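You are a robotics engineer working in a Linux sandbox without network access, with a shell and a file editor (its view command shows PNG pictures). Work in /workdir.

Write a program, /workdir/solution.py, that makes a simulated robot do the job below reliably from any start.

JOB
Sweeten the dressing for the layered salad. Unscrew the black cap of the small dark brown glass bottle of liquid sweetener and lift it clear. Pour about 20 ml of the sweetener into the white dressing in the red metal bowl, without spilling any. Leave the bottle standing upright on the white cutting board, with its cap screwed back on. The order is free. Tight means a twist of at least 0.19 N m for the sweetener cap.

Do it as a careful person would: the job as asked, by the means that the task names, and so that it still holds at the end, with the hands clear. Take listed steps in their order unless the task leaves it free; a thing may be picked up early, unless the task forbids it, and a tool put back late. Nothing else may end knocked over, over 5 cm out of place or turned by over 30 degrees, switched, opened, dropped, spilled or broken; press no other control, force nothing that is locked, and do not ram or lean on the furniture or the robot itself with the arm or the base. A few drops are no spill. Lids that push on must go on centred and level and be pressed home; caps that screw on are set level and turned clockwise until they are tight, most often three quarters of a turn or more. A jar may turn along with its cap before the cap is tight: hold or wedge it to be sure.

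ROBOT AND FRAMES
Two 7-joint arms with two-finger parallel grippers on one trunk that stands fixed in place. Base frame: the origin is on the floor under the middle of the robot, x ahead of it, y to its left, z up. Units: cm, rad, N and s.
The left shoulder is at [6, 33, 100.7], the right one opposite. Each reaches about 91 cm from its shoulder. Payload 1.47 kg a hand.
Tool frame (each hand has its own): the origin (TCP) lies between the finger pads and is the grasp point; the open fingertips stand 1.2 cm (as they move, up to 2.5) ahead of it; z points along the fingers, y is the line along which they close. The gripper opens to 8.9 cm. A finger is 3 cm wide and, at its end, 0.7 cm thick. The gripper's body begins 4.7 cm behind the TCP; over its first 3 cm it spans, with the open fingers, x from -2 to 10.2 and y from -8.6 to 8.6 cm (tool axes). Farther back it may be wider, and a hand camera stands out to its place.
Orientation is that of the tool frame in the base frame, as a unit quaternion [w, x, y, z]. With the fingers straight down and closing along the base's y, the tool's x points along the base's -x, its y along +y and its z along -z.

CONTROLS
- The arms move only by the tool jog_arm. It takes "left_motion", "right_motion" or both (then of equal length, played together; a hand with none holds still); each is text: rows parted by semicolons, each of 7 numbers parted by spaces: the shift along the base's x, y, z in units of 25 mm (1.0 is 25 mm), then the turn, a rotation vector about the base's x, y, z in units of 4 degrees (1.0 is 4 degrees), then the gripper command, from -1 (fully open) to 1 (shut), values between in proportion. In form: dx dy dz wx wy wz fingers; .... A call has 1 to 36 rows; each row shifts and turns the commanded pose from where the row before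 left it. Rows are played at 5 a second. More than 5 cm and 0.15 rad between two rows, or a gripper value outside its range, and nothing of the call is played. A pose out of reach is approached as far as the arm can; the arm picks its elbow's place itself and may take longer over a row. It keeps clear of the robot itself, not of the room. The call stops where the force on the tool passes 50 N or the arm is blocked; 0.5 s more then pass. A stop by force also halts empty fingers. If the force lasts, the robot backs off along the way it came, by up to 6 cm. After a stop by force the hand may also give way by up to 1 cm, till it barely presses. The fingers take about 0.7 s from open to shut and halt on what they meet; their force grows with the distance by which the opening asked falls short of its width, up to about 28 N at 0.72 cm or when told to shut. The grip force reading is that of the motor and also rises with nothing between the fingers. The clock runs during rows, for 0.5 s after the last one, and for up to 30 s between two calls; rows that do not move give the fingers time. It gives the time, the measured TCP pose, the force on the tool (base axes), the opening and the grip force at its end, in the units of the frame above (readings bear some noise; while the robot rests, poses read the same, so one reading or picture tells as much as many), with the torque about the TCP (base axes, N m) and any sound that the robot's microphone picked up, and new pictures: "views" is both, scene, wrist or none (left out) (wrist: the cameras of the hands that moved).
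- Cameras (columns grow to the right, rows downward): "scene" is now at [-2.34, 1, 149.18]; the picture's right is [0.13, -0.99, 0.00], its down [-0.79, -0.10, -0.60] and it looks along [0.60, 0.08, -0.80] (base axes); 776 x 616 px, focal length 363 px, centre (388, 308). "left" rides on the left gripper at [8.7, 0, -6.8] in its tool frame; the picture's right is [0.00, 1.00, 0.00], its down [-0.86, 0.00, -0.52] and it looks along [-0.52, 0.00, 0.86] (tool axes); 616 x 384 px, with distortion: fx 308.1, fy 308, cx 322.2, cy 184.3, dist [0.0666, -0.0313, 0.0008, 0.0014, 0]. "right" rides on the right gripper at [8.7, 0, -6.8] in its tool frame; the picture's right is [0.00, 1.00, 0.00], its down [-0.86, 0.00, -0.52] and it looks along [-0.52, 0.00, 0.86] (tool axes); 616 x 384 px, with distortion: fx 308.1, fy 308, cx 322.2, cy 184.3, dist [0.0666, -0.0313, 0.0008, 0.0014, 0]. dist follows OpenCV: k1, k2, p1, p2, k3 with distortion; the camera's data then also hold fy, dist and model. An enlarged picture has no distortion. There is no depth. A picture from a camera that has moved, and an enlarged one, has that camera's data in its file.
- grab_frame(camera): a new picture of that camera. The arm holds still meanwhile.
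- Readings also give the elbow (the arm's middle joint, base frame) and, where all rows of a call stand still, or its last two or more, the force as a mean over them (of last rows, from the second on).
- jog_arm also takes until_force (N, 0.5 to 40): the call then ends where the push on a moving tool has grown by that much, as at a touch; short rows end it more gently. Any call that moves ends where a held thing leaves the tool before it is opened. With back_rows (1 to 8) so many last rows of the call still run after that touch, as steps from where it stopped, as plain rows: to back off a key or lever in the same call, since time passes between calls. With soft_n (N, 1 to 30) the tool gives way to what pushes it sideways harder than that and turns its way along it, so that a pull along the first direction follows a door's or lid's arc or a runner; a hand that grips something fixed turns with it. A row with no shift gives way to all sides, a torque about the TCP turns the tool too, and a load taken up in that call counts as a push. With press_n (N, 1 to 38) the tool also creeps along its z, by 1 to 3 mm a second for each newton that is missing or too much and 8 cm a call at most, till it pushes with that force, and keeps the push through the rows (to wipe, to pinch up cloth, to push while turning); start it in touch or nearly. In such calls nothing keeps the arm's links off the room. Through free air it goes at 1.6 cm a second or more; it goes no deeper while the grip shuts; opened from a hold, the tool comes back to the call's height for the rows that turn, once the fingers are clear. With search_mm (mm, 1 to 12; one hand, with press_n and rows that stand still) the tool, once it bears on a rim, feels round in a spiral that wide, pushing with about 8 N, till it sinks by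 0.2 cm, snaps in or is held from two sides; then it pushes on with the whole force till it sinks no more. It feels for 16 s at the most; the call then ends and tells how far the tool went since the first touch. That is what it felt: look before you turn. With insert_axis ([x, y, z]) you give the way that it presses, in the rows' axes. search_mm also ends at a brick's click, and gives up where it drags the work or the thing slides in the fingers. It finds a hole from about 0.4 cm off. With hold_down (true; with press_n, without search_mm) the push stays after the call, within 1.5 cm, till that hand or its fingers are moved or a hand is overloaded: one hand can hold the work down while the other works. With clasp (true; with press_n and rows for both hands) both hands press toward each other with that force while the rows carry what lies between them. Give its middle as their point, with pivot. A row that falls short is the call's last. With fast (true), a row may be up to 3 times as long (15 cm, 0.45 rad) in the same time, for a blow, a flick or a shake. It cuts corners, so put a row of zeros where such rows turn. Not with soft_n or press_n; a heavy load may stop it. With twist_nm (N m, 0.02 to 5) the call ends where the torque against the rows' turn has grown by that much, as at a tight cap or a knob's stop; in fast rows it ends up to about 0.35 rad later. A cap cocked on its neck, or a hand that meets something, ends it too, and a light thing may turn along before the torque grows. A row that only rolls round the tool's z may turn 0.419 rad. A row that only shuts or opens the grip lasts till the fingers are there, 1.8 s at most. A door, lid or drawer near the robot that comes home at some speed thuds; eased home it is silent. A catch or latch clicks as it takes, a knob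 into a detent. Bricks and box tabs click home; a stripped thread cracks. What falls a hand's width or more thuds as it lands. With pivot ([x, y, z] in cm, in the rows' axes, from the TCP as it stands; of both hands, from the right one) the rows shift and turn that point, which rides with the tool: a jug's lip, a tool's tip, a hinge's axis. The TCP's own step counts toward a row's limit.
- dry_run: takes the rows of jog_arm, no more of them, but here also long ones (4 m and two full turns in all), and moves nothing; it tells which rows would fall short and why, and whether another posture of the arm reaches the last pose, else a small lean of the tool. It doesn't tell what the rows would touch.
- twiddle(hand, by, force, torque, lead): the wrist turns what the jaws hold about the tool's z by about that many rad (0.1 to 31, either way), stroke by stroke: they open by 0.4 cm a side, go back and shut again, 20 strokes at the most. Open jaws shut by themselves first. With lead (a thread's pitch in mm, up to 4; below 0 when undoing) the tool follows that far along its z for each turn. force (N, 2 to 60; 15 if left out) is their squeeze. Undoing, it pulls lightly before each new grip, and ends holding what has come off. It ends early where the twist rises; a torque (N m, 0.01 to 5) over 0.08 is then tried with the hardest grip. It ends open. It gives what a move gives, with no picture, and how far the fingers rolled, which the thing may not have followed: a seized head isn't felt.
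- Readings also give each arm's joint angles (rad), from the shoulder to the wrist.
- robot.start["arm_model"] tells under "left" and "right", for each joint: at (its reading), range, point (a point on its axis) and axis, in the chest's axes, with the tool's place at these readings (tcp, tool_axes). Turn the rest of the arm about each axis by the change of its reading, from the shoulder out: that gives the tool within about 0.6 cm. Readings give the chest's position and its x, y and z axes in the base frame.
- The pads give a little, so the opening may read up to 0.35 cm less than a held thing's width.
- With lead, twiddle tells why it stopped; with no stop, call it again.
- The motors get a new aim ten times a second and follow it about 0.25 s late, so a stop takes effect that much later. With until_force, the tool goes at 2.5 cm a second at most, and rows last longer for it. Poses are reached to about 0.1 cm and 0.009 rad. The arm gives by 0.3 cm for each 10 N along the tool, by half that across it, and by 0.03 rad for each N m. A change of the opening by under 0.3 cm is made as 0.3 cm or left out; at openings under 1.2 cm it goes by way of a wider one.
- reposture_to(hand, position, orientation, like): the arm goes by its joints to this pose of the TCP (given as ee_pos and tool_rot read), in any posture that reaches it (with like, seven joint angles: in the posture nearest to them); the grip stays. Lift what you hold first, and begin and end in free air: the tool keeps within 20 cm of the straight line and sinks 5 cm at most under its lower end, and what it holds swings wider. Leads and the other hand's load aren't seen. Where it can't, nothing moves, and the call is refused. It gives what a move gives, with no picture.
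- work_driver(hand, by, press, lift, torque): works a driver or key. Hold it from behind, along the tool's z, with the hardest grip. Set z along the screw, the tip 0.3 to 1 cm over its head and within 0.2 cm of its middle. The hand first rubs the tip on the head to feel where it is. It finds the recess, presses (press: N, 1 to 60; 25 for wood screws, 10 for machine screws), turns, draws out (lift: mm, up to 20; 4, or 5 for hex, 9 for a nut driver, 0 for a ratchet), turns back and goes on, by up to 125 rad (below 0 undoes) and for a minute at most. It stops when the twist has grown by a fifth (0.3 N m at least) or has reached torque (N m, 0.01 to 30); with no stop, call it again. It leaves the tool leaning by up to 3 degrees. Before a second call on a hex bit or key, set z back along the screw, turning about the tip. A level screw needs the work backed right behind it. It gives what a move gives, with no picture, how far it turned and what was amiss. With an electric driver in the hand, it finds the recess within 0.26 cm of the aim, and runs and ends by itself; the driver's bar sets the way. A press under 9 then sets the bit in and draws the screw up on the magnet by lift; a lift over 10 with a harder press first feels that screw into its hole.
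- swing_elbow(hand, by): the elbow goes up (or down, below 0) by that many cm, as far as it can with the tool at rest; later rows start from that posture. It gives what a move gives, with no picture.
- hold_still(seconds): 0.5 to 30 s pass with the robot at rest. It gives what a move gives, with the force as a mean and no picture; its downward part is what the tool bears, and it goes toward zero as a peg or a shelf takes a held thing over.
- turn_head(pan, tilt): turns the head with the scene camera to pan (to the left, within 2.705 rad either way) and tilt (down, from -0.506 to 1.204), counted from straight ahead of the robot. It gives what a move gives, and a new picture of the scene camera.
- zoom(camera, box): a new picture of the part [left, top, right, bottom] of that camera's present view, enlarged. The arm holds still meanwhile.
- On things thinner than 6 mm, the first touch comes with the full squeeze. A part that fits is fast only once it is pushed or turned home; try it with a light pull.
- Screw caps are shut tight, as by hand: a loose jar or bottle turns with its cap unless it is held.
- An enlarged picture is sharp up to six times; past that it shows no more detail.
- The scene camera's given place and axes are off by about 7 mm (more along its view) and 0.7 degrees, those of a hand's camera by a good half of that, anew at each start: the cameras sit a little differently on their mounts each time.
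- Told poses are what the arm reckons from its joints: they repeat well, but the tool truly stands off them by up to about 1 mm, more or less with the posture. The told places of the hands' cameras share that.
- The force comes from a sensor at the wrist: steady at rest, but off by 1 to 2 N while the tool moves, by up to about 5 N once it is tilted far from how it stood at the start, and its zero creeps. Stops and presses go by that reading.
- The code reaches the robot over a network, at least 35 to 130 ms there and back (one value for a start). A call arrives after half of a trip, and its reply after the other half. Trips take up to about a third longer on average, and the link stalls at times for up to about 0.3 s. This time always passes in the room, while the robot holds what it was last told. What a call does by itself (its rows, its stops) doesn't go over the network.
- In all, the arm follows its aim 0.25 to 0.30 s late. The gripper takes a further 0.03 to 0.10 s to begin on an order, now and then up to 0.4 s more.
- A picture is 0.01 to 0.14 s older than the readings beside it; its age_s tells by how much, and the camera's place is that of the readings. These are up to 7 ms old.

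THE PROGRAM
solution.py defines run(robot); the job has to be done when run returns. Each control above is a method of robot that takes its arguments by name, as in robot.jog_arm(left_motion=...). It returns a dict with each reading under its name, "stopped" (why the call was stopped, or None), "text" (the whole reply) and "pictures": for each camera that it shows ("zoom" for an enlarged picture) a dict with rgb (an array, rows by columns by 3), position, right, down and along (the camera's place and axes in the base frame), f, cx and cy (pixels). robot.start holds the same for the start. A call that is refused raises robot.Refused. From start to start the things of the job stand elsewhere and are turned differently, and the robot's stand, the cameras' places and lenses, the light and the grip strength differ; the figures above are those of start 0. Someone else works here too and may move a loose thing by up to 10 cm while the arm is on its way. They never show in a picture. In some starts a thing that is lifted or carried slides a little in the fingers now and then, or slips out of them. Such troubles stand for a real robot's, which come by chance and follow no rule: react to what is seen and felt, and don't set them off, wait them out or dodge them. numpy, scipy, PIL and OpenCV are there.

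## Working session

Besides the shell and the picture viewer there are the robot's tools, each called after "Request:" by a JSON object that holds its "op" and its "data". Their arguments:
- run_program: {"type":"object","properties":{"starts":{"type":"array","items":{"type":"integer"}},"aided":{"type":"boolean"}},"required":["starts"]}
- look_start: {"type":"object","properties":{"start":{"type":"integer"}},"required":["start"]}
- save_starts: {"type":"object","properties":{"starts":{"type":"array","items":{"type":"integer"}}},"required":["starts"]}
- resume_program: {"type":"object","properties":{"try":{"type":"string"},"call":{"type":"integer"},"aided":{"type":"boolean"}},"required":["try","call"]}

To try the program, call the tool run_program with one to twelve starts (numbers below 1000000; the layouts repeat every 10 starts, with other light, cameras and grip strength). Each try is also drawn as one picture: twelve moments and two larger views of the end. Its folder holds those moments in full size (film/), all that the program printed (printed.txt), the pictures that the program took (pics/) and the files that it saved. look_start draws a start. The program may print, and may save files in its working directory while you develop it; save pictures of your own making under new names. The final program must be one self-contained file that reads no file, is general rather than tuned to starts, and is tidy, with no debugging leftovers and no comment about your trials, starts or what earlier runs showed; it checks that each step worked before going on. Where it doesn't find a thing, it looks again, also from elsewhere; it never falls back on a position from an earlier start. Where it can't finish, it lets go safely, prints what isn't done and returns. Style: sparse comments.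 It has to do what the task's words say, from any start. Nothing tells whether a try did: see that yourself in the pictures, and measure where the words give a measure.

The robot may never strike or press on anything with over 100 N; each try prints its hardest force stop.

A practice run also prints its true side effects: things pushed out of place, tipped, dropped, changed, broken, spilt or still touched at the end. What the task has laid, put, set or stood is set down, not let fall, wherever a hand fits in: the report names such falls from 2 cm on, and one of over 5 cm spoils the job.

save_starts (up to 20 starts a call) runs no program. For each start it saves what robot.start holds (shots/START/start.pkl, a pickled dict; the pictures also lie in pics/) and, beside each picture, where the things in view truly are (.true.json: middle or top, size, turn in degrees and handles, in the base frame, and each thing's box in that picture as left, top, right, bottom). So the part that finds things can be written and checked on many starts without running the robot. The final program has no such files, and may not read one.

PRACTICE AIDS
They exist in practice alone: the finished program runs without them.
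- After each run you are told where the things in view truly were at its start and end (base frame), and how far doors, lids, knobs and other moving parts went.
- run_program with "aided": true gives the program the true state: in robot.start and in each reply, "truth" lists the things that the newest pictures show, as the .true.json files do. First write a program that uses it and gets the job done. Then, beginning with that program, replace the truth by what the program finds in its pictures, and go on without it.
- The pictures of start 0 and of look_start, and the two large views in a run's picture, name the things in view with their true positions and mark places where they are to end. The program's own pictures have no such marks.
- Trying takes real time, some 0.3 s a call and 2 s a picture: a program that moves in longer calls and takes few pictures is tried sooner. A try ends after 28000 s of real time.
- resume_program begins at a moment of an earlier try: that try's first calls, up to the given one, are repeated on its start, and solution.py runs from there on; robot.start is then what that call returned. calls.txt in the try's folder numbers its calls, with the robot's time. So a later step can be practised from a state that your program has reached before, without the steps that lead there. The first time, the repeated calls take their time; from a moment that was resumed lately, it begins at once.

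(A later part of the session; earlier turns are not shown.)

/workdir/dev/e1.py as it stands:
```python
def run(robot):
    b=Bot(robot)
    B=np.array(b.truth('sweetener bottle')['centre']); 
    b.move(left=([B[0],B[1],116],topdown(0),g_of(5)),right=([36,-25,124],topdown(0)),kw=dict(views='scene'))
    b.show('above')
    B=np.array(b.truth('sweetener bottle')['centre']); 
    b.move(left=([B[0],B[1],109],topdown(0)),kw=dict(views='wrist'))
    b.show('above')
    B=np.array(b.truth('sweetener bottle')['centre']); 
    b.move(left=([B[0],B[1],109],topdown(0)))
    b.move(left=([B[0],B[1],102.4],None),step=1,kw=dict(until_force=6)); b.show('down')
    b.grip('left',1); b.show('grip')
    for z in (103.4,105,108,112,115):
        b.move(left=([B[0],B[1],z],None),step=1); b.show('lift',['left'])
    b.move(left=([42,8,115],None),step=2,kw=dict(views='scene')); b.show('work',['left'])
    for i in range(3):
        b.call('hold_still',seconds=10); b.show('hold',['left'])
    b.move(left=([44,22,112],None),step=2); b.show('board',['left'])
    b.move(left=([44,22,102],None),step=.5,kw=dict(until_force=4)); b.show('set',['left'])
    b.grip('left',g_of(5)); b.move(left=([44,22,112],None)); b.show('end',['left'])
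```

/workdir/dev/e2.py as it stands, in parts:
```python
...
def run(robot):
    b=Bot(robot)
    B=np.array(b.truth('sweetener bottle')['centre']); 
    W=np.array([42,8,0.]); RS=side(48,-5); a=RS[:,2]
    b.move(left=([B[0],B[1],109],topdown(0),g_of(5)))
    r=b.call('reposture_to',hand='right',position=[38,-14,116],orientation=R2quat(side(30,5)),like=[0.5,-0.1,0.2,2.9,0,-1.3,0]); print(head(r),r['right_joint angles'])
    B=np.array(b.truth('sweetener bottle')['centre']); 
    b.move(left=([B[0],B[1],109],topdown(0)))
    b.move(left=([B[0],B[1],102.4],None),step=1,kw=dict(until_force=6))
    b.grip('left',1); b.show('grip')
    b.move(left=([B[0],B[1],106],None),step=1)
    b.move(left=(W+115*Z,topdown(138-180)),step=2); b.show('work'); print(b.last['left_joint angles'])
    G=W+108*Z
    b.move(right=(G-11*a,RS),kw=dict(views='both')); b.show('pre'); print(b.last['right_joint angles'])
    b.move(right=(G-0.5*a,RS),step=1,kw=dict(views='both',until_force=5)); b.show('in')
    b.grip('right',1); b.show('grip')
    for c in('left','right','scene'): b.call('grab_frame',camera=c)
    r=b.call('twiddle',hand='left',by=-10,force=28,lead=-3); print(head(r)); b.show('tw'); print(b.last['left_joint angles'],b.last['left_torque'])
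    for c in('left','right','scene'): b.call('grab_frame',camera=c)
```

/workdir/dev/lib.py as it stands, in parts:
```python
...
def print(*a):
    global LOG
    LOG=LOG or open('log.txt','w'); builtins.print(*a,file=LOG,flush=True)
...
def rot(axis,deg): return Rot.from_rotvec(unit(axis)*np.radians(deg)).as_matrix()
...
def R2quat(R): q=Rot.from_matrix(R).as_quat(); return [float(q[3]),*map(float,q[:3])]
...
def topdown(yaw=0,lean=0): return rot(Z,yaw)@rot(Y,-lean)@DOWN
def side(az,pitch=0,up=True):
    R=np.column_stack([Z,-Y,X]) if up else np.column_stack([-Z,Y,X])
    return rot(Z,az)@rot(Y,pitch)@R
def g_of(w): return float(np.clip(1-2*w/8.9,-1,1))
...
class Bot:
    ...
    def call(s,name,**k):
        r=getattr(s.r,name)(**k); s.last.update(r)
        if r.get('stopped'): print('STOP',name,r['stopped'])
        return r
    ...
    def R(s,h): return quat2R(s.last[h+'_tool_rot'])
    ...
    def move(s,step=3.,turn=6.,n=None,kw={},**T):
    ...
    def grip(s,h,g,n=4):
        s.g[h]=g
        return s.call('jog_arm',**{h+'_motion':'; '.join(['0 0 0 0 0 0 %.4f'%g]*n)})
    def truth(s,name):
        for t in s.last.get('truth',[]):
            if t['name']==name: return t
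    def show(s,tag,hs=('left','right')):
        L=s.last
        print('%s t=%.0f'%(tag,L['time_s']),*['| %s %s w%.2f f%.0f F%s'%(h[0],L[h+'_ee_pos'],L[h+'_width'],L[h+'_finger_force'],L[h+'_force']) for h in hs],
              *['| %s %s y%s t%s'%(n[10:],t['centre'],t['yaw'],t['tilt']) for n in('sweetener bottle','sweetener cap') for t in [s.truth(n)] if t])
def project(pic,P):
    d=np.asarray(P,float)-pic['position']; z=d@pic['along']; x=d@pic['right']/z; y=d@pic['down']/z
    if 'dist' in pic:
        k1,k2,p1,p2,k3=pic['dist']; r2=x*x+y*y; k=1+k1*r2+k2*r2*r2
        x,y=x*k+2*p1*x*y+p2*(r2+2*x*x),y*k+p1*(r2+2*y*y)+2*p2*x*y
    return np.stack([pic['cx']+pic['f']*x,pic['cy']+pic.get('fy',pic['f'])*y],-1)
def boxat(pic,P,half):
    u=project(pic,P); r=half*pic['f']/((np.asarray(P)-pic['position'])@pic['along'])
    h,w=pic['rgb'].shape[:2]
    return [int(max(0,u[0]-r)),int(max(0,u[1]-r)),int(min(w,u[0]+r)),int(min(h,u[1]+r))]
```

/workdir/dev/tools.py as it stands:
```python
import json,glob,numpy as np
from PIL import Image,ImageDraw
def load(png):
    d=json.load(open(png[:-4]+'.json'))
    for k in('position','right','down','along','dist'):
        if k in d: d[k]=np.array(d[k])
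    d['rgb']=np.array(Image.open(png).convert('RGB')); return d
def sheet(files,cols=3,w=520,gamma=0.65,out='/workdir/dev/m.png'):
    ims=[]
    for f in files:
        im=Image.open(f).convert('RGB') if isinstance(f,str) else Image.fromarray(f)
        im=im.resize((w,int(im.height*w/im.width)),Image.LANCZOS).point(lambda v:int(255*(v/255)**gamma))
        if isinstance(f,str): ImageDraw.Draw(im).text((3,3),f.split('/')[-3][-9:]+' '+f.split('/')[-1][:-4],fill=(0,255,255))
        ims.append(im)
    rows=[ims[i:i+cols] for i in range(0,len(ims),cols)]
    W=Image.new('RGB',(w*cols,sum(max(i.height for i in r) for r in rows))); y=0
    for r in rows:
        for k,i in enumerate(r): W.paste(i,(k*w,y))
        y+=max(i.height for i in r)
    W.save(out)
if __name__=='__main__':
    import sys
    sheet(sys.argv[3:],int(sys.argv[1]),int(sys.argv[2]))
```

View /workdir/dev/m.png

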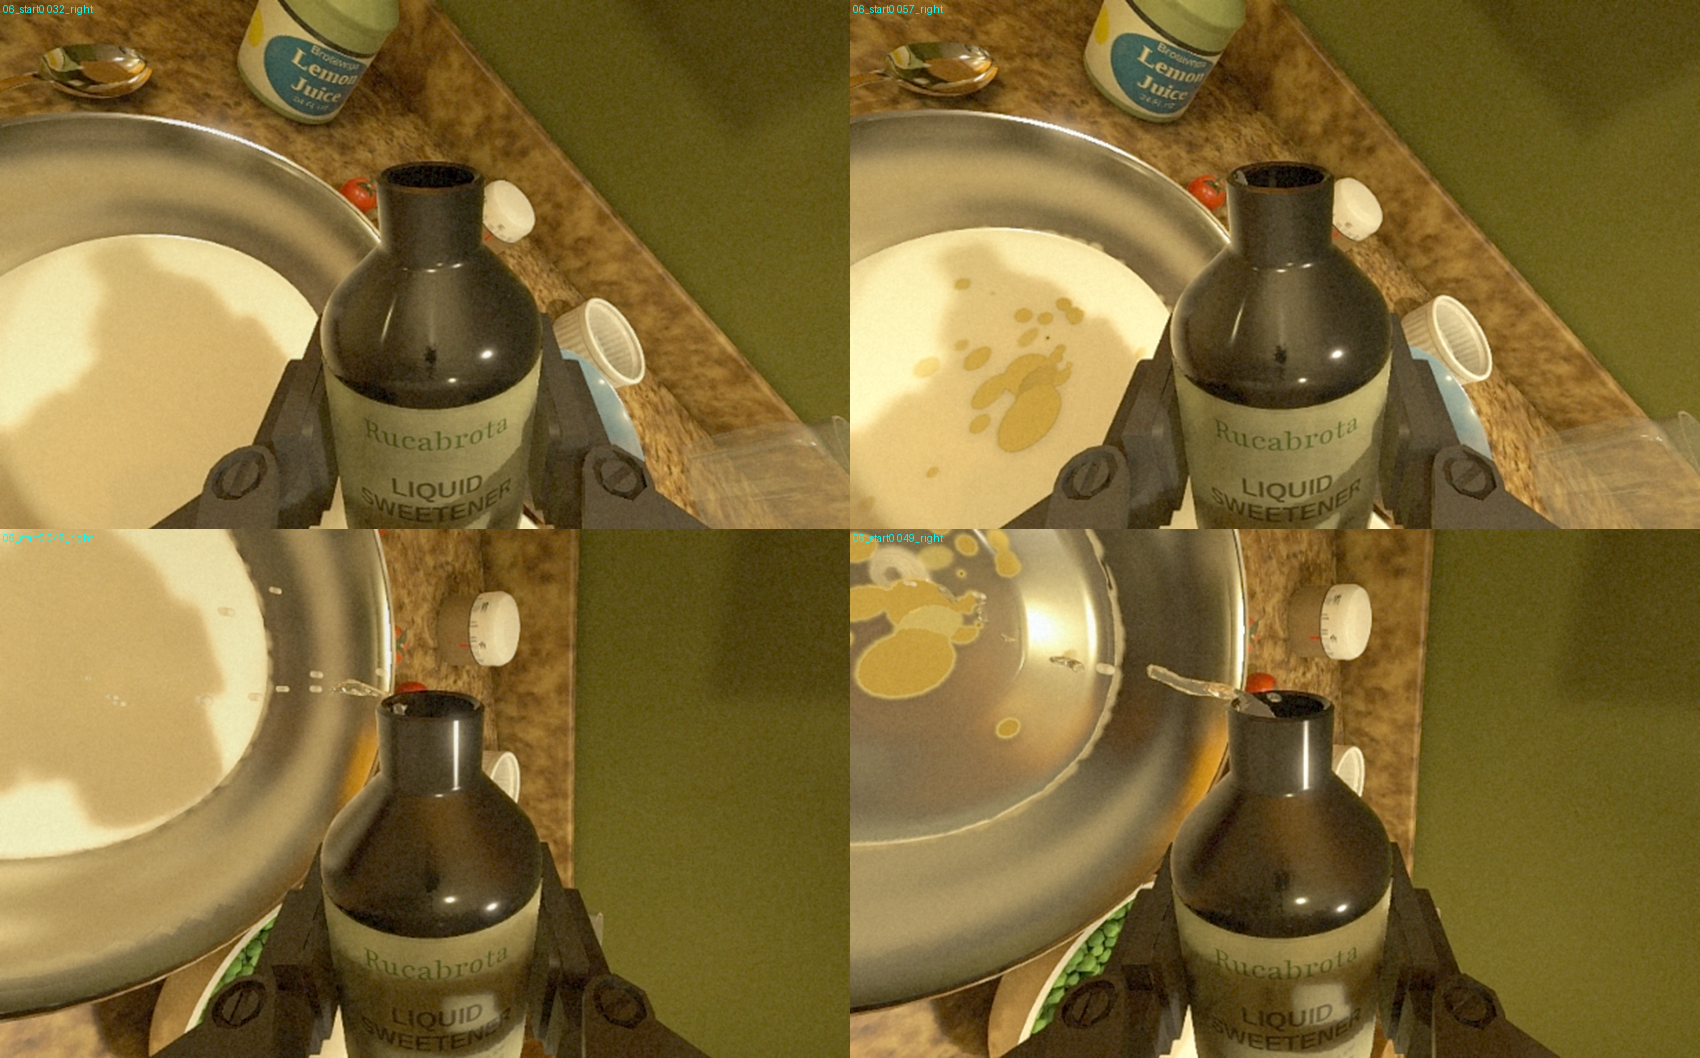

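```bash
cd /workdir; cat > dev/weigh.py <<'EOF'
def weigh(b,robot,B,board):
    """practice only: carry the capped bottle (foot at B) to the kitchen scale, read it, and bring it back"""
    S=np.array([board[0]+25.0,board[1]-85.0,0])
    def pose(P,z):
        az=np.degrees(np.arctan2(P[1]+33,P[0]-6)); R=topdown(az,35)
        return np.array([P[0],P[1],z])-1.3*R[:,2],R
    b.move(right=(*pose(B,112),g_of(5)))
    b.move(right=pose(B,101.4),step=1.5); b.grip('right',1); b.show('wgrip',['right'])
    b.move(right=pose(B,114),step=1.5)
    b.move(right=pose([52,-32],114),step=2)
    b.move(right=pose(S,114),step=2)
    b.move(right=pose(S,105.5),step=2)
    b.move(right=pose(S,101.4),step=.5,kw=dict(until_force=4)); b.show('wset',['right'])
    b.grip('right',g_of(4.5),8)
    pic=b.call('turn_head',pan=-0.6,tilt=0.7)['pictures']['scene']
    pic=b.call('grab_frame',camera='right')['pictures']['right']
    pic=b.call('zoom',camera='right',box=boxat(pic,S+[-6,-3,93.4],9))['pictures']['zoom']
    cv2.imwrite('scale%d.png'%b.last['time_s'],pic['rgb'][...,::-1])
    return pose
EOF
cat > dev/e4.py <<'EOF'
def run(robot):
    b=Bot(robot)
    B=np.array(b.truth('sweetener bottle')['centre']); board=b.truth('cutting board')['centre']
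    b.move(left=([30,25,125],None))
    weigh(b,robot,B,board)
EOF
cat dev/lib.py dev/weigh.py dev/e4.py > solution.py
```

```text
(no output)
```

Request:
{"op": "run_program", "data": {"starts": [0], "aided": true}}

```text
start 0: the program ran to its end; ended at 26 s after 13 calls; force stops 0; side effects: none; picture: runs/007_start0/film.png
truly, at the start (base frame, cm): sweetener bottle middle [53.0, -2.0, 96.5], turned 0.0 degrees; steel bowl middle [64.7, -19.8, 95.8], turned 10.0 degrees; cutting board middle [46.1, 23.4, 91.9], turned 12.0 degrees; sweetener cap middle [53.0, -2.0, 99.1], turned 0.0 degrees
truly, at the end (base frame, cm): sweetener bottle middle [71.0, -61.5, 98.3], turned -57.0 degrees; steel bowl middle [64.7, -19.8, 95.8], turned 10.0 degrees; cutting board middle [46.1, 23.4, 91.9], turned 12.0 degrees; sweetener cap middle [71.0, -61.5, 100.9], turned -57.0 degrees; kitchen scale middle [72.0, -61.0, 92.3], turned -90.0 degrees; kitchen scale tare button middle [63.4, -66.5, 93.3], slid to -0.0 (shut 0.0, open 0.2); serving spoon middle [75.0, -79.0, 92.5], turned 4.0 degrees; measuring jug middle [93.0, -65.0, 98.6], turned 100.0 degrees; cheese bowl middle [79.5, -41.5, 94.4], turned 0.0 degrees; pea bowl middle [64.5, -39.0, 94.4], turned 0.0 degrees; whisk middle [76.0, -87.0, 94.1], turned -5.0 degrees; ramekin middle [94.0, -44.0, 93.7], turned 0.0 degrees; towel drawer middle [53.0, -57.5, 75.4], slid to 0.0 (shut 0.0, open 38.0); cherry tomato middle [85.0, -30.0, 92.8], turned 50.0 degrees; lettuce scrap middle [43.5, 37.0, 92.5], turned 25.0 degrees; sponge middle [66.0, -98.0, 93.0]
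truly, parts that move: measure drawer slides from 0 (shut) to 380 (open) mm: 0 at the start, 0 to 0 on the way, 0 at the end; kitchen scale tare button slides from 0 (shut) to 2 (open) mm: -0 at the start, -0 to -0 on the way, -0 at the end; towel drawer slides from 0 (shut) to 380 (open) mm: 0 at the start, 0 to 0 on the way, 0 at the end; timer dial turns from 0 (shut) to 355 (open) degrees: 0 at the start, 0 to 0 on the way, 0 at the end
```

```bash
cd /workdir; cut -c1-200 runs/007_start0/log.txt; python3 dev/tools.py 3 450 $(ls $PWD/runs/007_start0/pics/*.png | tail -3)
```

```text
wgrip t=8 | r [52.46, -2.42, 102.44] w2.73 f28 F[-0.3, 0.1, -0.3] | bottle [53.0, -2.0, 96.5] y0.0 t0 | cap [53.0, -2.0, 99.1] y0.0 t0
STOP jog_arm stopped in row 8 (right hand): the force on the tool changed by as much as was asked; the commanded pose now lies on the row's line, as far along as the tool got
SHORT right [ 70.4 -61.3 102.5] [ 70.36 -61.29 104.24] 
wset t=22 | r [70.36, -61.29, 104.24] w2.73 f28 F[0.5, -0.6, -0.8] | bottle [71.0, -61.5, 98.3] y-57.0 t0 | cap [71.0, -61.5, 100.9] y-57.0 t0
```

View /workdir/dev/m.png

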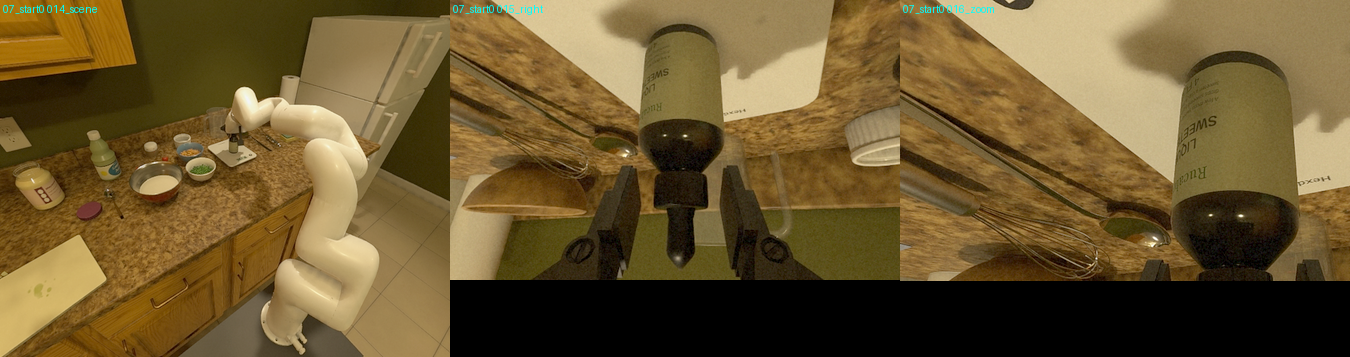

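```bash
cd /workdir; python3 - <<'EOF'
s=open('dev/weigh.py').read()
s=s.replace("""    pic=b.call('grab_frame',camera='right')['pictures']['right']
    pic=b.call('zoom',camera='right',box=boxat(pic,S+[-6,-3,93.4],9))""","""    pic=b.call('zoom',camera='scene',box=boxat(pic,S+[-6,0,93.4],9))""")
open('dev/weigh.py','w').write(s)
EOF
cat dev/lib.py dev/weigh.py dev/e4.py > solution.py
```

```text
(no output)
```

Request:
{"op": "run_program", "data": {"starts": [0,3,7,10], "aided": true}}

```text
start 0: the program ran to its end; ended at 26 s after 12 calls; force stops 0; side effects: none; picture: runs/008_start0/film.png
truly, at the start (base frame, cm): sweetener bottle middle [53.0, -2.0, 96.5], turned 0.0 degrees; steel bowl middle [64.7, -19.8, 95.8], turned 10.0 degrees; cutting board middle [46.1, 23.4, 91.9], turned 12.0 degrees; sweetener cap middle [53.0, -2.0, 99.1], turned 0.0 degrees
truly, at the end (base frame, cm): sweetener bottle middle [71.1, -61.7, 98.3], turned -57.0 degrees; steel bowl middle [64.7, -19.8, 95.8], turned 10.0 degrees; cutting board middle [46.1, 23.4, 91.9], turned 12.0 degrees; sweetener cap middle [71.1, -61.7, 100.9], turned -57.0 degrees; kitchen scale middle [72.0, -61.0, 92.3], turned -90.0 degrees; kitchen scale tare button middle [63.4, -66.5, 93.3], slid to -0.0 (shut 0.0, open 0.2); serving spoon middle [75.0, -79.0, 92.5], turned 4.0 degrees; measuring jug middle [93.0, -65.0, 98.6], turned 100.0 degrees; cheese bowl middle [79.5, -41.5, 94.4], turned 0.0 degrees; pea bowl middle [64.5, -39.0, 94.4], turned 0.0 degrees; whisk middle [76.0, -87.0, 94.1], turned -5.0 degrees; ramekin middle [94.0, -44.0, 93.7], turned 0.0 degrees; towel drawer middle [53.0, -57.5, 75.4], slid to 0.0 (shut 0.0, open 38.0); cherry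 tomato middle [85.0, -30.0, 92.8], turned 50.0 degrees; lettuce scrap middle [43.5, 37.0, 92.5], turned 25.0 degrees; sponge middle [66.0, -98.0, 93.0]
truly, parts that move: measure drawer slides from 0 (shut) to 380 (open) mm: 0 at the start, 0 to 0 on the way, 0 at the end; kitchen scale tare button slides from 0 (shut) to 2 (open) mm: -0 at the start, -0 to -0 on the way, -0 at the end; towel drawer slides from 0 (shut) to 380 (open) mm: 0 at the start, 0 to 0 on the way, 0 at the end; timer dial turns from 0 (shut) to 355 (open) degrees: 0 at the start, 0 to 0 on the way, 0 at the end

start 3: the program ran to its end; ended at 26 s after 12 calls; force stops 0; side effects: none; picture: runs/008_start3/film.png
truly, at the start (base frame, cm): sweetener bottle middle [48.0, 3.0, 96.5], turned 0.0 degrees; steel bowl middle [54.1, -12.2, 95.8], turned 91.0 degrees; cutting board middle [41.1, 28.4, 91.9], turned 12.0 degrees; sweetener cap middle [48.0, 3.0, 99.1], turned 0.0 degrees; lettuce scrap middle [38.5, 42.0, 92.5], turned 25.0 degrees
truly, at the end (base frame, cm): sweetener bottle middle [66.1, -56.7, 98.3], turned -62.0 degrees; steel bowl middle [54.1, -12.2, 95.8], turned 91.0 degrees; cutting board middle [41.1, 28.4, 91.9], turned 12.0 degrees; sweetener cap middle [66.1, -56.7, 100.9], turned -62.0 degrees; kitchen scale middle [67.0, -56.0, 92.3], turned -90.0 degrees; kitchen scale tare button middle [58.4, -61.5, 93.3], slid to -0.0 (shut 0.0, open 0.2); serving spoon middle [70.0, -74.0, 92.5], turned 4.0 degrees; measuring jug middle [88.0, -60.0, 98.6], turned 100.0 degrees; cheese bowl middle [74.5, -36.5, 94.4], turned 0.0 degrees; pea bowl middle [59.5, -34.0, 94.4], turned 0.0 degrees; whisk middle [71.0, -82.0, 94.1], turned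 -5.0 degrees; ramekin middle [89.0, -39.0, 93.7], turned 0.0 degrees; towel drawer middle [48.0, -52.5, 75.4], slid to 0.0 (shut 0.0, open 38.0); cherry tomato middle [80.0, -25.0, 92.8], turned 50.0 degrees; lettuce scrap middle [38.5, 42.0, 92.5], turned 25.0 degrees; sponge middle [61.0, -93.0, 93.0]
truly, parts that move: measure drawer slides from 0 (shut) to 380 (open) mm: 0 at the start, 0 to 0 on the way, 0 at the end; kitchen scale tare button slides from 0 (shut) to 2 (open) mm: -0 at the start, -0 to -0 on the way, -0 at the end; timer dial turns from 0 (shut) to 355 (open) degrees: 0 at the start, 0 to 0 on the way, 0 at the end; towel drawer slides from 0 (shut) to 380 (open) mm: 0 at the start, 0 to 0 on the way, 0 at the end

start 7: the program ran to its end; ended at 27 s after 12 calls; force stops 0; side effects: none; picture: runs/008_start7/film.png
truly, at the start (base frame, cm): sweetener bottle middle [48.0, -2.0, 96.5], turned 0.0 degrees; steel bowl middle [50.7, -17.3, 95.8], turned 89.0 degrees; cutting board middle [41.1, 23.4, 91.9], turned 12.0 degrees; sweetener cap middle [48.0, -2.0, 99.1], turned 0.0 degrees
truly, at the end (base frame, cm): sweetener bottle middle [66.1, -61.6, 98.3], turned -62.0 degrees; steel bowl middle [50.7, -17.3, 95.8], turned 89.0 degrees; cutting board middle [41.1, 23.4, 91.9], turned 12.0 degrees; sweetener cap middle [66.1, -61.6, 100.9], turned -62.0 degrees; kitchen scale middle [67.0, -61.0, 92.3], turned -90.0 degrees; kitchen scale tare button middle [58.4, -66.5, 93.3], slid to -0.0 (shut 0.0, open 0.2); serving spoon middle [70.0, -79.0, 92.5], turned 4.0 degrees; measuring jug middle [88.0, -65.0, 98.6], turned 100.0 degrees; cheese bowl middle [74.5, -41.5, 94.4], turned 0.0 degrees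; pea bowl middle [59.5, -39.0, 94.4], turned 0.0 degrees; whisk middle [71.0, -87.0, 94.1], turned -5.0 degrees; ramekin middle [89.0, -44.0, 93.7], turned 0.0 degrees; towel drawer middle [48.0, -57.5, 75.4], slid to 0.0 (shut 0.0, open 38.0); lettuce scrap middle [38.5, 37.0, 92.5], turned 25.0 degrees; cherry tomato middle [80.0, -30.0, 92.8], turned 50.0 degrees; lettuce scrap middle [45.2, 37.0, 92.5], turned 110.0 degrees
truly, parts that move: measure drawer slides from 0 (shut) to 380 (open) mm: 0 at the start, 0 to 0 on the way, 0 at the end; kitchen scale tare button slides from 0 (shut) to 2 (open) mm: -0 at the start, -0 to -0 on the way, -0 at the end; towel drawer slides from 0 (shut) to 380 (open) mm: 0 at the start, 0 to 0 on the way, 0 at the end

start 10: the program ran to its end; ended at 26 s after 12 calls; force stops 0; side effects: none; picture: runs/008_start10/film.png
truly, at the start (base frame, cm): sweetener bottle middle [53.0, -2.0, 96.5], turned 0.0 degrees; steel bowl middle [64.7, -19.8, 95.8], turned 10.0 degrees; cutting board middle [46.1, 23.4, 91.9], turned 12.0 degrees; sweetener cap middle [53.0, -2.0, 99.1], turned 0.0 degrees; lettuce scrap middle [43.5, 37.0, 92.5], turned 25.0 degrees; lettuce scrap middle [50.2, 37.0, 92.5], turned 110.0 degrees; lettuce scrap middle [57.7, 30.3, 91.5], turned 30.0 degrees; lettuce scrap middle [57.0, 32.0, 91.5], turned 100.0 degrees
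truly, at the end (base frame, cm): sweetener bottle middle [71.0, -61.7, 98.3], turned -57.0 degrees; steel bowl middle [64.7, -19.8, 95.8], turned 10.0 degrees; cutting board middle [46.1, 23.4, 91.9], turned 12.0 degrees; sweetener cap middle [71.0, -61.7, 100.9], turned -57.0 degrees; kitchen scale middle [72.0, -61.0, 92.3], turned -90.0 degrees; kitchen scale tare button middle [63.4, -66.5, 93.3], slid to -0.0 (shut 0.0, open 0.2); serving spoon middle [75.0, -79.0, 92.5], turned 4.0 degrees; measuring jug middle [93.0, -65.0, 98.6], turned 100.0 degrees; cheese bowl middle [79.5, -41.5, 94.4], turned 0.0 degrees; pea bowl middle [64.5, -39.0, 94.4], turned 0.0 degrees; whisk middle [76.0, -87.0, 94.1], turned -5.0 degrees; ramekin middle [94.0, -44.0, 93.7], turned 0.0 degrees; towel drawer middle [53.0, -57.5, 75.4], slid to 0.0 (shut 0.0, open 38.0); cherry tomato middle [85.0, -30.0, 92.8], turned 50.0 degrees; lettuce scrap middle [43.5, 37.0, 92.5], turned 25.0 degrees; sponge middle [66.0, -98.0, 93.0]
truly, parts that move: measure drawer slides from 0 (shut) to 380 (open) mm: 0 at the start, 0 to 0 on the way, 0 at the end; kitchen scale tare button slides from 0 (shut) to 2 (open) mm: -0 at the start, -0 to -0 on the way, -0 at the end; towel drawer slides from 0 (shut) to 380 (open) mm: 0 at the start, 0 to 0 on the way, 0 at the end; timer dial turns from 0 (shut) to 355 (open) degrees: 0 at the start, 0 to 0 on the way, 0 at the end
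```

```bash
cd /workdir; python3 dev/tools.py 4 300 $(ls $PWD/runs/008_*/scale*.png | sed 's#/scale#/./scale#')
```

```text
(no output)
```

View /workdir/dev/m.png

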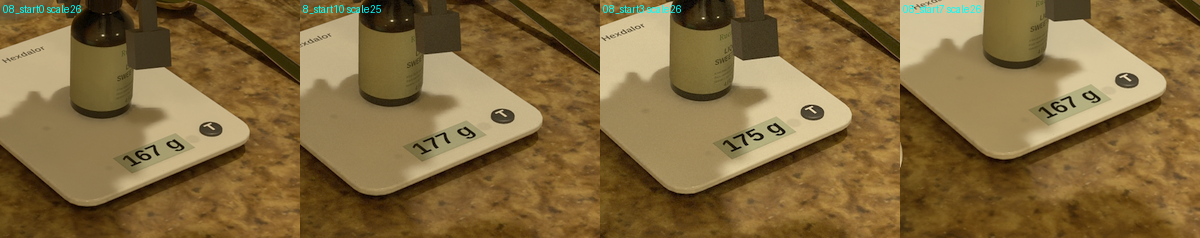

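```bash
cd /workdir; cat > dev/e5.py <<'EOF'
def head(r): return r['text'].split('time_s')[0][:400].replace('\n',' ')
def run(robot):
    b=Bot(robot)
    C=np.array(b.truth('steel bowl')['centre']); board=b.truth('cutting board')['centre']
    pl,Rl=b.p('left'),b.R('left'); pr,Rr=b.p('right'),b.R('right')
    m=Rr.T@(np.array([41.8,8.0,109.1])-pr)
    b.move(left=(pl+9*Z,None),step=1)
    az=22; d=rot(Z,az+55)@X; ax=np.cross(Z,d)
    R0=side(az,-5)
    def pose(th,z):
        R=rot(ax,th)@R0; M=np.array([C[0],C[1],z])-6.5*d
        return M-R@m,R
    b.move(right=(pr+[3,-8,4],None))
    b.move(right=pose(0,110))
    b.move(right=pose(55,107),turn=4)
    obs=[]
    def look(tag):
        b.move(right=pose(55,107),n=1)
        b.call('hold_still',seconds=2)
        p=b.call('grab_frame',camera='right')['pictures']['right']
        z=b.call('zoom',camera='right',box=[0,20,300,260])['pictures']['zoom']
        o=dict(tag=tag,right=p,zoom=z)
        if tag in(0,91):
            for c,h in(('left',13),('scene',13)):
                p=b.call('grab_frame',camera=c)['pictures'][c]
                o[c]=b.call('zoom',camera=c,box=boxat(p,C+[0,0,2],h))['pictures']['zoom']
        obs.append(o); b.show('obs%s'%tag,['right'])
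    look(0)
    for th in (79,82,84,86,88,91):
        b.move(right=pose(th-6,107),turn=3)
        b.move(right=pose(th,107),turn=.75)
        b.call('hold_still',seconds=4); b.call('grab_frame',camera='right'); b.show('at%d'%th,['right'])
        b.move(right=pose(55,107),turn=3)
        look(th)
    b.call('hold_still',seconds=20); look(99)
    pickle.dump(obs,open('obs.pkl','wb'))
    b.move(right=pose(0,110),turn=4)
    b.move(right=(pr+[3,-8,0],Rr)); b.move(right=(pr,Rr),step=1.5); b.move(right=(pr,Rr)); b.show('back')
    b.move(left=(pl+9*Z,Rl)); b.call('grab_frame',camera='right')
    b.move(left=(pl+1*Z,Rl),step=.5,kw=dict(until_force=3)); b.show('in')
    b.move(left=(pl-1*Z,Rl),step=.2,kw=dict(until_force=3)); b.show('seat')
    r=b.call('twiddle',hand='left',by=12,force=28,lead=3,torque=0.3); print(head(r)); b.show('tw'); print(b.last['left_joint angles'],b.last['left_torque'])
    b.grip('left',1); b.grip('right',-1); b.show('hand')
    b.move(right=(pr-11*Rr[:,2],None))
    b.move(left=([45,0,112],None)); b.move(left=([45,0,105],None)); b.move(left=([45,0,101],None),step=.5,kw=dict(until_force=4))
    b.grip('left',g_of(5)); b.move(left=([45,0,113],None)); b.move(left=([32,28,122],None),kw=dict(views='scene')); b.show('down')
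    r=b.call('reposture_to',hand='right',position=[36,-14,122],orientation=R2quat(topdown(30,20)),like=[0.7,-0.3,0,1.4,0,2,-2.4])
    weigh(b,robot,np.array(b.truth('sweetener bottle')['centre']),board)
EOF
cat dev/lib.py dev/weigh.py dev/e5.py > solution.py
```

```text
(no output)
```

Request:
{"op": "resume_program", "data": {"try": "005_start0", "call": 14, "aided": true}}

```text
start 0: the program ran to its end; ended at 269 s after 105 calls; force stops 0; side effects: none; picture: runs/009_start0/film.png
truly, at the start (base frame, cm): sweetener bottle middle [53.0, -2.0, 96.5], turned 0.0 degrees; steel bowl middle [64.7, -19.8, 95.8], turned 10.0 degrees; cutting board middle [46.1, 23.4, 91.9], turned 12.0 degrees; sweetener cap middle [53.0, -2.0, 99.1], turned 0.0 degrees
truly, at the end (base frame, cm): sweetener bottle middle [71.2, -61.6, 98.3], turned -95.0 degrees; steel bowl middle [64.7, -19.8, 95.8], turned 10.0 degrees; cutting board middle [46.1, 23.4, 91.9], turned 12.0 degrees; sweetener cap middle [71.2, -61.6, 100.9], turned 168.0 degrees; kitchen scale middle [72.0, -61.0, 92.3], turned -90.0 degrees; kitchen scale tare button middle [63.4, -66.5, 93.3], slid to -0.0 (shut 0.0, open 0.2); serving spoon middle [75.0, -79.0, 92.5], turned 4.0 degrees; measuring jug middle [93.0, -65.0, 98.6], turned 100.0 degrees; cheese bowl middle [79.5, -41.5, 94.4], turned 0.0 degrees; pea bowl middle [64.5, -39.0, 94.4], turned 0.0 degrees; whisk middle [76.0, -87.0, 94.1], turned -5.0 degrees; ramekin middle [94.0, -44.0, 93.7], turned 0.0 degrees; towel drawer middle [53.0, -57.5, 75.4], slid to 0.0 (shut 0.0, open 38.0); cherry tomato middle [85.0, -30.0, 92.8], turned 50.0 degrees; sponge middle [66.0, -98.0, 93.0]; lettuce scrap middle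 [57.7, 30.3, 91.5], turned 30.0 degrees
truly, parts that move: measure drawer slides from 0 (shut) to 380 (open) mm: 0 at the start, 0 to 0 on the way, 0 at the end; timer dial turns from 0 (shut) to 355 (open) degrees: 0 at the start, 0 to 0 on the way, 0 at the end; kitchen scale tare button slides from 0 (shut) to 2 (open) mm: -0 at the start, -0 to -0 on the way, -0 at the end; towel drawer slides from 0 (shut) to 380 (open) mm: 0 at the start, 0 to 0 on the way, 0 at the end
```

```bash
cd /workdir; sed -E 's/ F\[[^]]*\]//g' runs/009_start0/log.txt | cut -c1-230 | grep -v '^obs' ; python3 - <<'EOF'
import sys,pickle,glob; sys.path.insert(0,'dev')
from tools import *
O=pickle.load(open('runs/009_start0/obs.pkl','rb'))
sheet([o['zoom']['rgb'] for o in O]+[O[0]['left']['rgb'],O[0]['scene']['rgb'],O[6]['scene']['rgb']]+glob.glob('/workdir/runs/009_start0/./scale*png'),4,420,1)
EOF
```

```text
at79 t=71 | r [62.7, -27.23, 106.91] w4.84 f26 | bottle [63.3, -26.2, 106.9] y-26.0 t79 | cap [41.8, 8.0, 121.6] y-90.0 t0
at82 t=86 | r [62.64, -27.18, 106.96] w4.84 f26 | bottle [63.2, -26.2, 106.9] y-23.0 t82 | cap [41.8, 8.0, 121.5] y-90.0 t0
at84 t=101 | r [62.71, -27.25, 107.05] w4.84 f27 | bottle [63.3, -26.3, 106.9] y-20.0 t84 | cap [41.8, 8.0, 121.5] y-90.0 t0
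at86 t=116 | r [62.79, -27.19, 107.06] w4.84 f26 | bottle [63.4, -26.2, 106.9] y-18.0 t86 | cap [41.8, 8.0, 121.5] y-90.0 t0
at88 t=133 | r [62.69, -27.23, 106.99] w4.84 f26 | bottle [63.3, -26.2, 106.8] y-16.0 t88 | cap [41.8, 8.0, 121.5] y-90.0 t0
at91 t=149 | r [62.7, -27.13, 107.15] w4.77 f25 | bottle [63.4, -26.2, 106.8] y-12.0 t91 | cap [41.8, 8.0, 121.5] y-90.0 t0
back t=189 | l [41.86, 7.87, 124.91] w2.73 f28 | r [41.62, 7.71, 107.94] w4.71 f24 | bottle [41.9, 8.1, 108.4] y-29.0 t2 | cap [41.8, 8.0, 121.6] y-90.0 t0
in t=194 | l [41.83, 7.92, 116.9] w2.73 f28 | r [41.61, 7.72, 107.94] w4.71 f25 | bottle [41.9, 8.1, 108.4] y-29.0 t2 | cap [41.8, 8.0, 113.5] y-90.0 t0
seat t=197 | l [41.87, 7.93, 114.95] w2.73 f28 | r [41.61, 7.72, 107.94] w4.71 f24 | bottle [41.9, 8.1, 108.4] y-29.0 t2 | cap [41.8, 8.0, 111.6] y-90.0 t0
STOP twiddle the twist at the wrist rose to the torque asked for

tw t=224 | l [41.93, 8.05, 114.41] w4.12 f0 | r [41.58, 7.66, 107.95] w4.71 f24 | bottle [41.9, 8.0, 108.4] y-30.0 t0 | cap [41.9, 8.0, 111.1] y-127.0 t0
[-0.92, 0.494, 1.944, 1.602, -0.466, 1.735, -0.258] [0.01, 0.03, 0.0]
hand t=228 | l [41.94, 8.05, 114.37] w2.73 f28 | r [41.58, 7.67, 107.98] w8.87 f0 | bottle [41.9, 8.0, 108.4] y-30.0 t0 | cap [41.9, 8.0, 111.0] y-127.0 t0
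STOP jog_arm stopped in row 8 (left hand): the force on the tool changed by as much as was asked; the commanded pose now lies on the row's line, as far along as the tool got
SHORT left [ 45.   0. 101.] [4.4970e+01 3.0000e-02 1.0242e+02] 
down t=240 | l [32.02, 28.09, 121.97] w4.99 f0 | r [34.23, -0.39, 106.97] w8.87 f0 | bottle [45.1, 0.1, 96.5] y-31.0 t0 | cap [45.1, 0.1, 99.1] y-127.0 t0
wgrip t=250 | r [44.53, -0.42, 102.52] w2.76 f28 | bottle [45.1, 0.1, 96.5] y-31.0 t0 | cap [45.1, 0.1, 99.1] y-127.0 t0
STOP jog_arm stopped in row 7 (right hand): the force on the tool changed by as much as was asked; the commanded pose now lies on the row's line, as far along as the tool got
SHORT right [ 70.4 -61.3 102.5] [ 70.47 -61.3  104.34] 
wset t=265 | r [70.47, -61.3, 104.34] w2.76 f28 | bottle [71.2, -61.6, 98.3] y-95.0 t0 | cap [71.2, -61.6, 100.9] y168.0 t0
```

View /workdir/dev/m.png

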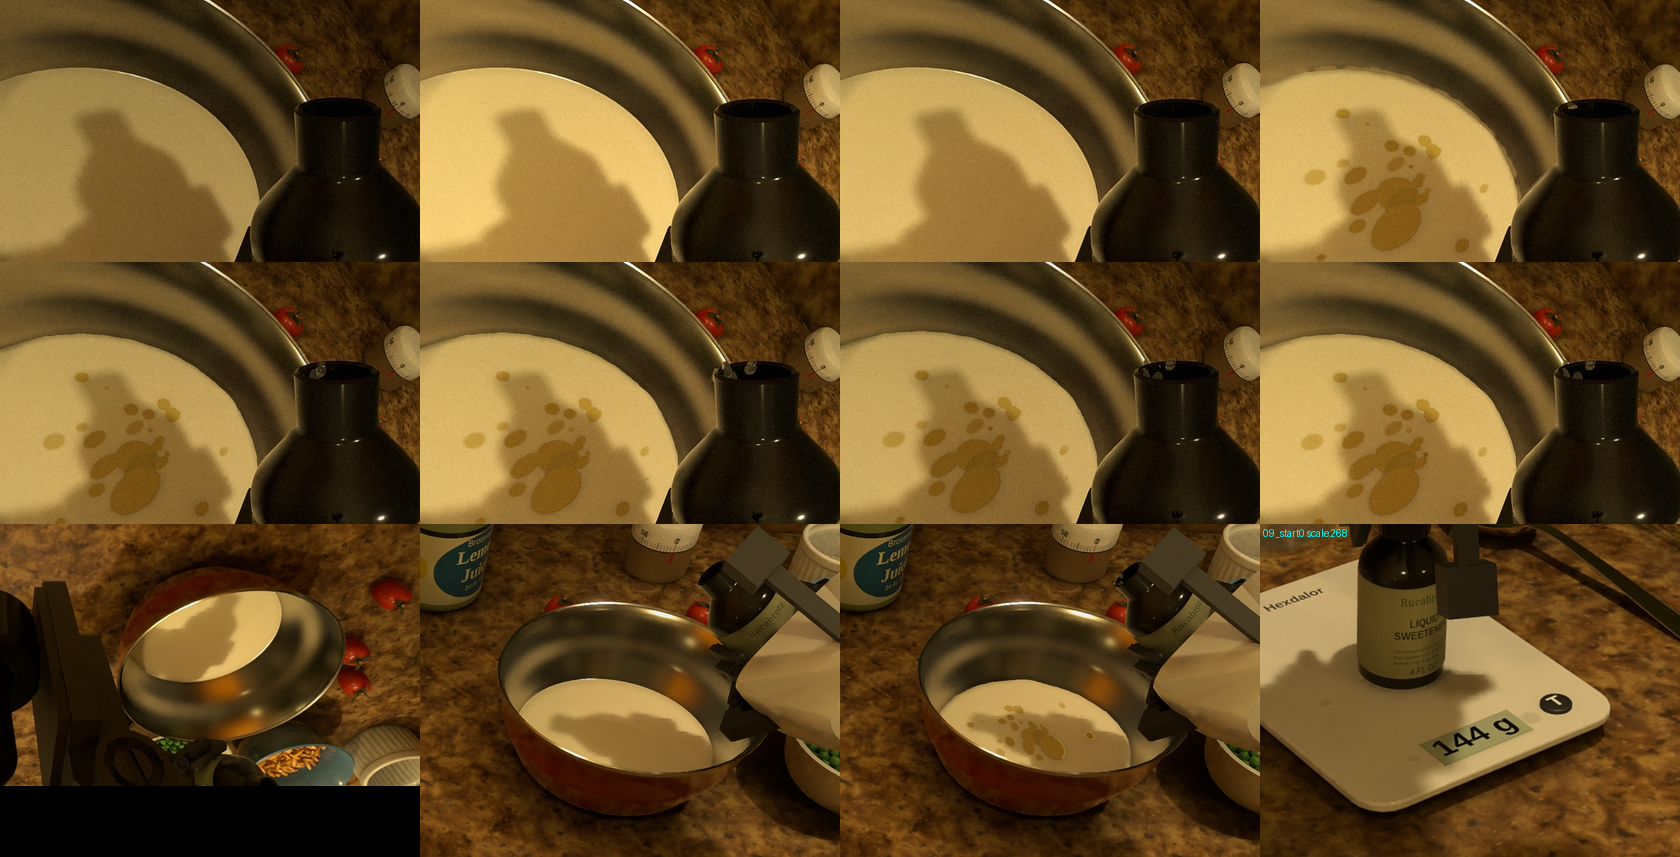

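```bash
cd /workdir/dev; python3 - <<'EOF'
from lib import *
from builtins import print
from scipy.ndimage import map_coordinates,gaussian_filter
np.set_printoptions(precision=2,suppress=True,linewidth=170)
O=pickle.load(open('../runs/009_start0/obs.pkl','rb'))
C=np.array([64.7,-19.8])
def edge(pic,angs,z=95.0,r0=7.3,span=1.2):
    g=gaussian_filter(pic['rgb'].astype(float).mean(2),1.2)
    out=[]
    for a in angs:
        rr=np.linspace(r0-span,r0+span,241)
        P=np.c_[C[0]+rr*np.cos(a),C[1]+rr*np.sin(a),np.full(241,z)]
        u=project(pic,P); v=map_coordinates(np.log(g+5),[u[:,1],u[:,0]],order=1,cval=np.nan)
        d=np.nan_to_num(np.gradient(v)); out.append(rr[d.argmin()])
    return np.array(out)
A=np.radians(np.arange(-10,75,7))
for o in O:
    e=edge(o['zoom'],A,95.,7.9,.9); print(o['tag'],e,e.mean().round(3))
A=np.radians(np.arange(-70,45,10))
for o in O:
    if 'scene' in o:
        e=edge(o['scene'],A,95.,7.9,2); print(o['tag'],e,e.mean().round(3))
EOF
```

```text
0 [7.   7.   7.   7.   7.   7.   7.   7.   7.01 7.   7.04 7.08 7.13] 7.019
79 [7.   7.   7.   7.   7.   7.   7.   7.   7.   7.   7.01 7.05 7.11] 7.014
82 [7.   7.   7.   7.   7.   7.   7.   7.   7.   7.03 7.05 7.09 7.09] 7.02
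84 [7.08 7.08 7.06 7.06 7.03 7.   7.07 7.   7.13 7.15 7.2  7.18 7.  ] 7.08
86 [7.   7.   7.   7.32 7.9  7.68 8.2  7.59 7.55 8.12 8.4  7.   7.  ] 7.52
88 [8.21 7.   7.   7.65 7.71 7.55 7.66 7.62 7.34 7.62 8.07 7.   7.  ] 7.494
91 [7.92 7.   7.37 7.55 7.29 8.11 8.54 8.22 7.77 7.86 8.58 7.02 7.  ] 7.71
99 [8.04 7.   7.   7.29 7.51 7.46 7.44 7.45 7.93 7.81 7.71 7.   7.  ] 7.433
0 [9.32 8.17 8.08 9.02 8.37 8.3  8.37 8.68 6.62 6.67 7.88 5.9 ] 7.947
91 [9.18 6.78 8.07 9.02 8.05 8.42 8.37 8.4  7.53 6.17 8.2  6.47] 7.888
```

```bash
cd /workdir/dev; cat > lev.py <<'EOF'
from lib import *
from builtins import print
from scipy.ndimage import map_coordinates,gaussian_filter
np.set_printoptions(precision=2,suppress=True,linewidth=170)
O=pickle.load(open('../runs/009_start0/obs.pkl','rb'))
C=np.array([64.7,-19.8])
def edge(pic,angs,z,r0,span):
    g=gaussian_filter(pic['rgb'].astype(float).mean(2),1.2)
    out=[]
    for a in angs:
        rr=np.linspace(r0-span,r0+span,401)
        P=np.c_[C[0]+rr*np.cos(a),C[1]+rr*np.sin(a),np.full(401,z)]
        u=project(pic,P); v=map_coordinates(np.log(g+5),[u[:,1],u[:,0]],order=1,cval=np.nan)
        d=np.nan_to_num(np.gradient(v)); out.append(rr[d.argmin()])
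    return np.array(out)
A=np.radians(np.arange(-10,75,7))
for o in O:
    e=edge(o['zoom'],A,95.,6.9,.7); print(o['tag'],e,e.mean().round(3))
A=np.radians(np.arange(-70,45,10))
for o in O:
    if 'scene' in o:
        e=edge(o['scene'],A,95.,6.4,1.2); print(o['tag'],e,e.mean().round(3))
EOF
python3 lev.py
```

```text
0 [6.95 6.96 6.96 6.93 6.95 6.95 6.96 6.98 7.01 7.01 7.03 7.07 7.12] 6.991
79 [6.95 6.94 6.96 6.92 6.93 6.93 6.94 6.96 6.99 6.98 7.01 7.05 7.11] 6.974
82 [6.98 6.96 6.95 6.93 6.94 6.95 6.95 6.97 7.01 7.03 7.06 7.1  7.08] 6.992
84 [7.08 7.07 7.05 7.07 7.03 7.01 7.06 7.01 7.14 7.16 6.88 6.89 6.95] 7.032
86 [6.9  6.95 6.87 6.81 6.79 6.8  6.83 6.84 6.83 6.95 6.88 6.99 6.99] 6.879
88 [6.85 6.92 6.86 6.81 6.75 6.8  6.81 6.8  6.8  6.93 6.91 6.92 6.99] 6.859
91 [6.88 6.93 6.85 6.77 6.76 6.81 6.82 6.79 6.8  6.92 6.88 6.92 7.01] 6.858
99 [6.87 6.93 6.84 6.82 6.77 6.82 6.84 6.82 6.79 6.92 6.88 6.93 6.98] 6.862
0 [5.7  5.43 5.22 5.2  7.36 7.29 7.16 5.25 5.21 5.41 5.61 5.88] 5.893
91 [5.43 5.2  7.53 5.87 6.3  6.81 7.54 7.06 5.21 5.2  5.37 5.69] 6.101
```

```bash
cd /workdir; cat > dev/e6.py <<'EOF'
def head(r): return r['text'].split('time_s')[0][:400].replace('\n',' ')
def run(robot):
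    b=Bot(robot)
    C=np.array(b.truth('steel bowl')['centre']); board=b.truth('cutting board')['centre']
    S=np.array([board[0]+27.5,board[1]-84.6,0])
    def rim(P,z):
        az=np.degrees(np.arctan2(P[1]+33,P[0]-6)); R=topdown(az,18)@rot(Z,90)
        return np.array([P[0],P[1],z])-9.7*(rot(Z,az)@X),R
    p,R=rim(C,99.3)
    b.move(left=([30,25,125],None))
    b.move(right=(p-9*R[:,2],R,g_of(4)))
    b.move(right=(p,R),step=1,kw=dict(until_force=8)); b.grip('right',1); b.show('rim',['right'])
    b.move(right=rim(C,108),step=.7,kw=dict(views='scene')); print(b.truth('steel bowl'))
    b.move(right=rim([58,-40],108),step=1,turn=1); b.move(right=rim(S,108),step=1,turn=1)
    b.move(right=rim(S,101.1),step=.5); b.grip('right',g_of(4)); p,R=rim(S,101.1); b.move(right=(p-9*R[:,2],R),step=1)
    b.move(right=([45,-40,120],None))
    b.call('turn_head',pan=-0.3,tilt=0.75); print(b.truth('steel bowl'))
    B=np.array(b.truth('sweetener bottle')['centre'])
    W=np.array([42,8,0.]); RS=side(48,-5); a=RS[:,2]
    b.move(left=([B[0],B[1],109],topdown(0),g_of(5)))
    r=b.call('reposture_to',hand='right',position=[38,-14,116],orientation=R2quat(side(30,5)),like=[0.5,-0.1,0.2,2.9,0,-1.3,0]); b.grip('right',-1)
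    B=np.array(b.truth('sweetener bottle')['centre']); 
    b.move(left=([B[0],B[1],109],topdown(0)))
    b.move(left=([B[0],B[1],102.4],None),step=1,kw=dict(until_force=6))
    b.grip('left',1); b.show('grip')
    b.move(left=([B[0],B[1],106],None),step=1)
    b.move(left=(W+115*Z,topdown(138-180)),step=2)
    G=W+108.5*Z
    b.move(right=(G-11*a,RS))
    b.move(right=(G-0.*a,RS),step=1,kw=dict(until_force=5)); b.show('in')
    b.grip('right',1); b.show('grip')
    r=b.call('twiddle',hand='left',by=-10,force=28,lead=-3); print(head(r)); b.show('tw')
    b.move(left=(b.p('left')+9*Z,None),step=1,kw=dict(views='scene')); b.show('off'); print(b.truth('steel bowl'))
EOF
cat dev/lib.py dev/e6.py > solution.py
```

```text
(no output)
```

Request:
{"op": "run_program", "data": {"starts": [10], "aided": true}}

```text
start 10: the program ran to its end; ended at 88 s after 25 calls; force stops 0; side effects: dressing bowl was pushed out of place; sweetener is still touched; sweetener/cap is still touched; picture: runs/010_start10/film.png
truly, at the start (base frame, cm): sweetener bottle middle [53.0, -2.0, 96.5], turned 0.0 degrees; steel bowl middle [64.7, -19.8, 95.8], turned 10.0 degrees; cutting board middle [46.1, 23.4, 91.9], turned 12.0 degrees; sweetener cap middle [53.0, -2.0, 99.1], turned 0.0 degrees; lettuce scrap middle [43.5, 37.0, 92.5], turned 25.0 degrees; lettuce scrap middle [50.2, 37.0, 92.5], turned 110.0 degrees; lettuce scrap middle [57.7, 30.3, 91.5], turned 30.0 degrees; lettuce scrap middle [57.0, 32.0, 91.5], turned 100.0 degrees
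truly, at the end (base frame, cm): sweetener bottle middle [42.0, 8.0, 109.2], turned -42.0 degrees; steel bowl middle [73.5, -61.4, 97.6], turned -27.0 degrees; cutting board middle [46.1, 23.4, 91.9], turned 12.0 degrees; sweetener cap middle [42.0, 8.0, 121.6], turned -90.0 degrees; jar lid middle [69.5, 6.0, 92.2], turned 0.0 degrees; lettuce scrap middle [57.7, 30.3, 91.5], turned 30.0 degrees; lettuce scrap middle [57.0, 32.0, 91.5], turned 100.0 degrees; lettuce scrap middle [43.5, 37.0, 92.5], turned 25.0 degrees; lettuce scrap middle [50.2, 37.0, 92.5], turned 110.0 degrees; spoon middle [68.5, -2.5, 92.3], turned 4.0 degrees; measure drawer middle [53.0, -7.5, 75.4], slid to 0.0 (shut 0.0, open 38.0); lettuce scrap middle [50.0, 46.5, 91.5], turned 20.0 degrees
truly, parts that move: measure drawer slides from 0 (shut) to 380 (open) mm: 0 at the start, 0 to 0 on the way, 0 at the end; timer dial turns from 0 (shut) to 355 (open) degrees: 0 at the start, 0 to 0 on the way, 0 at the end; kitchen scale tare button slides from 0 (shut) to 2 (open) mm: -0 at the start, -0 to -0 on the way, -0 at the end; towel drawer slides from 0 (shut) to 380 (open) mm: 0 at the start, 0 to 0 on the way, 0 at the end
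```

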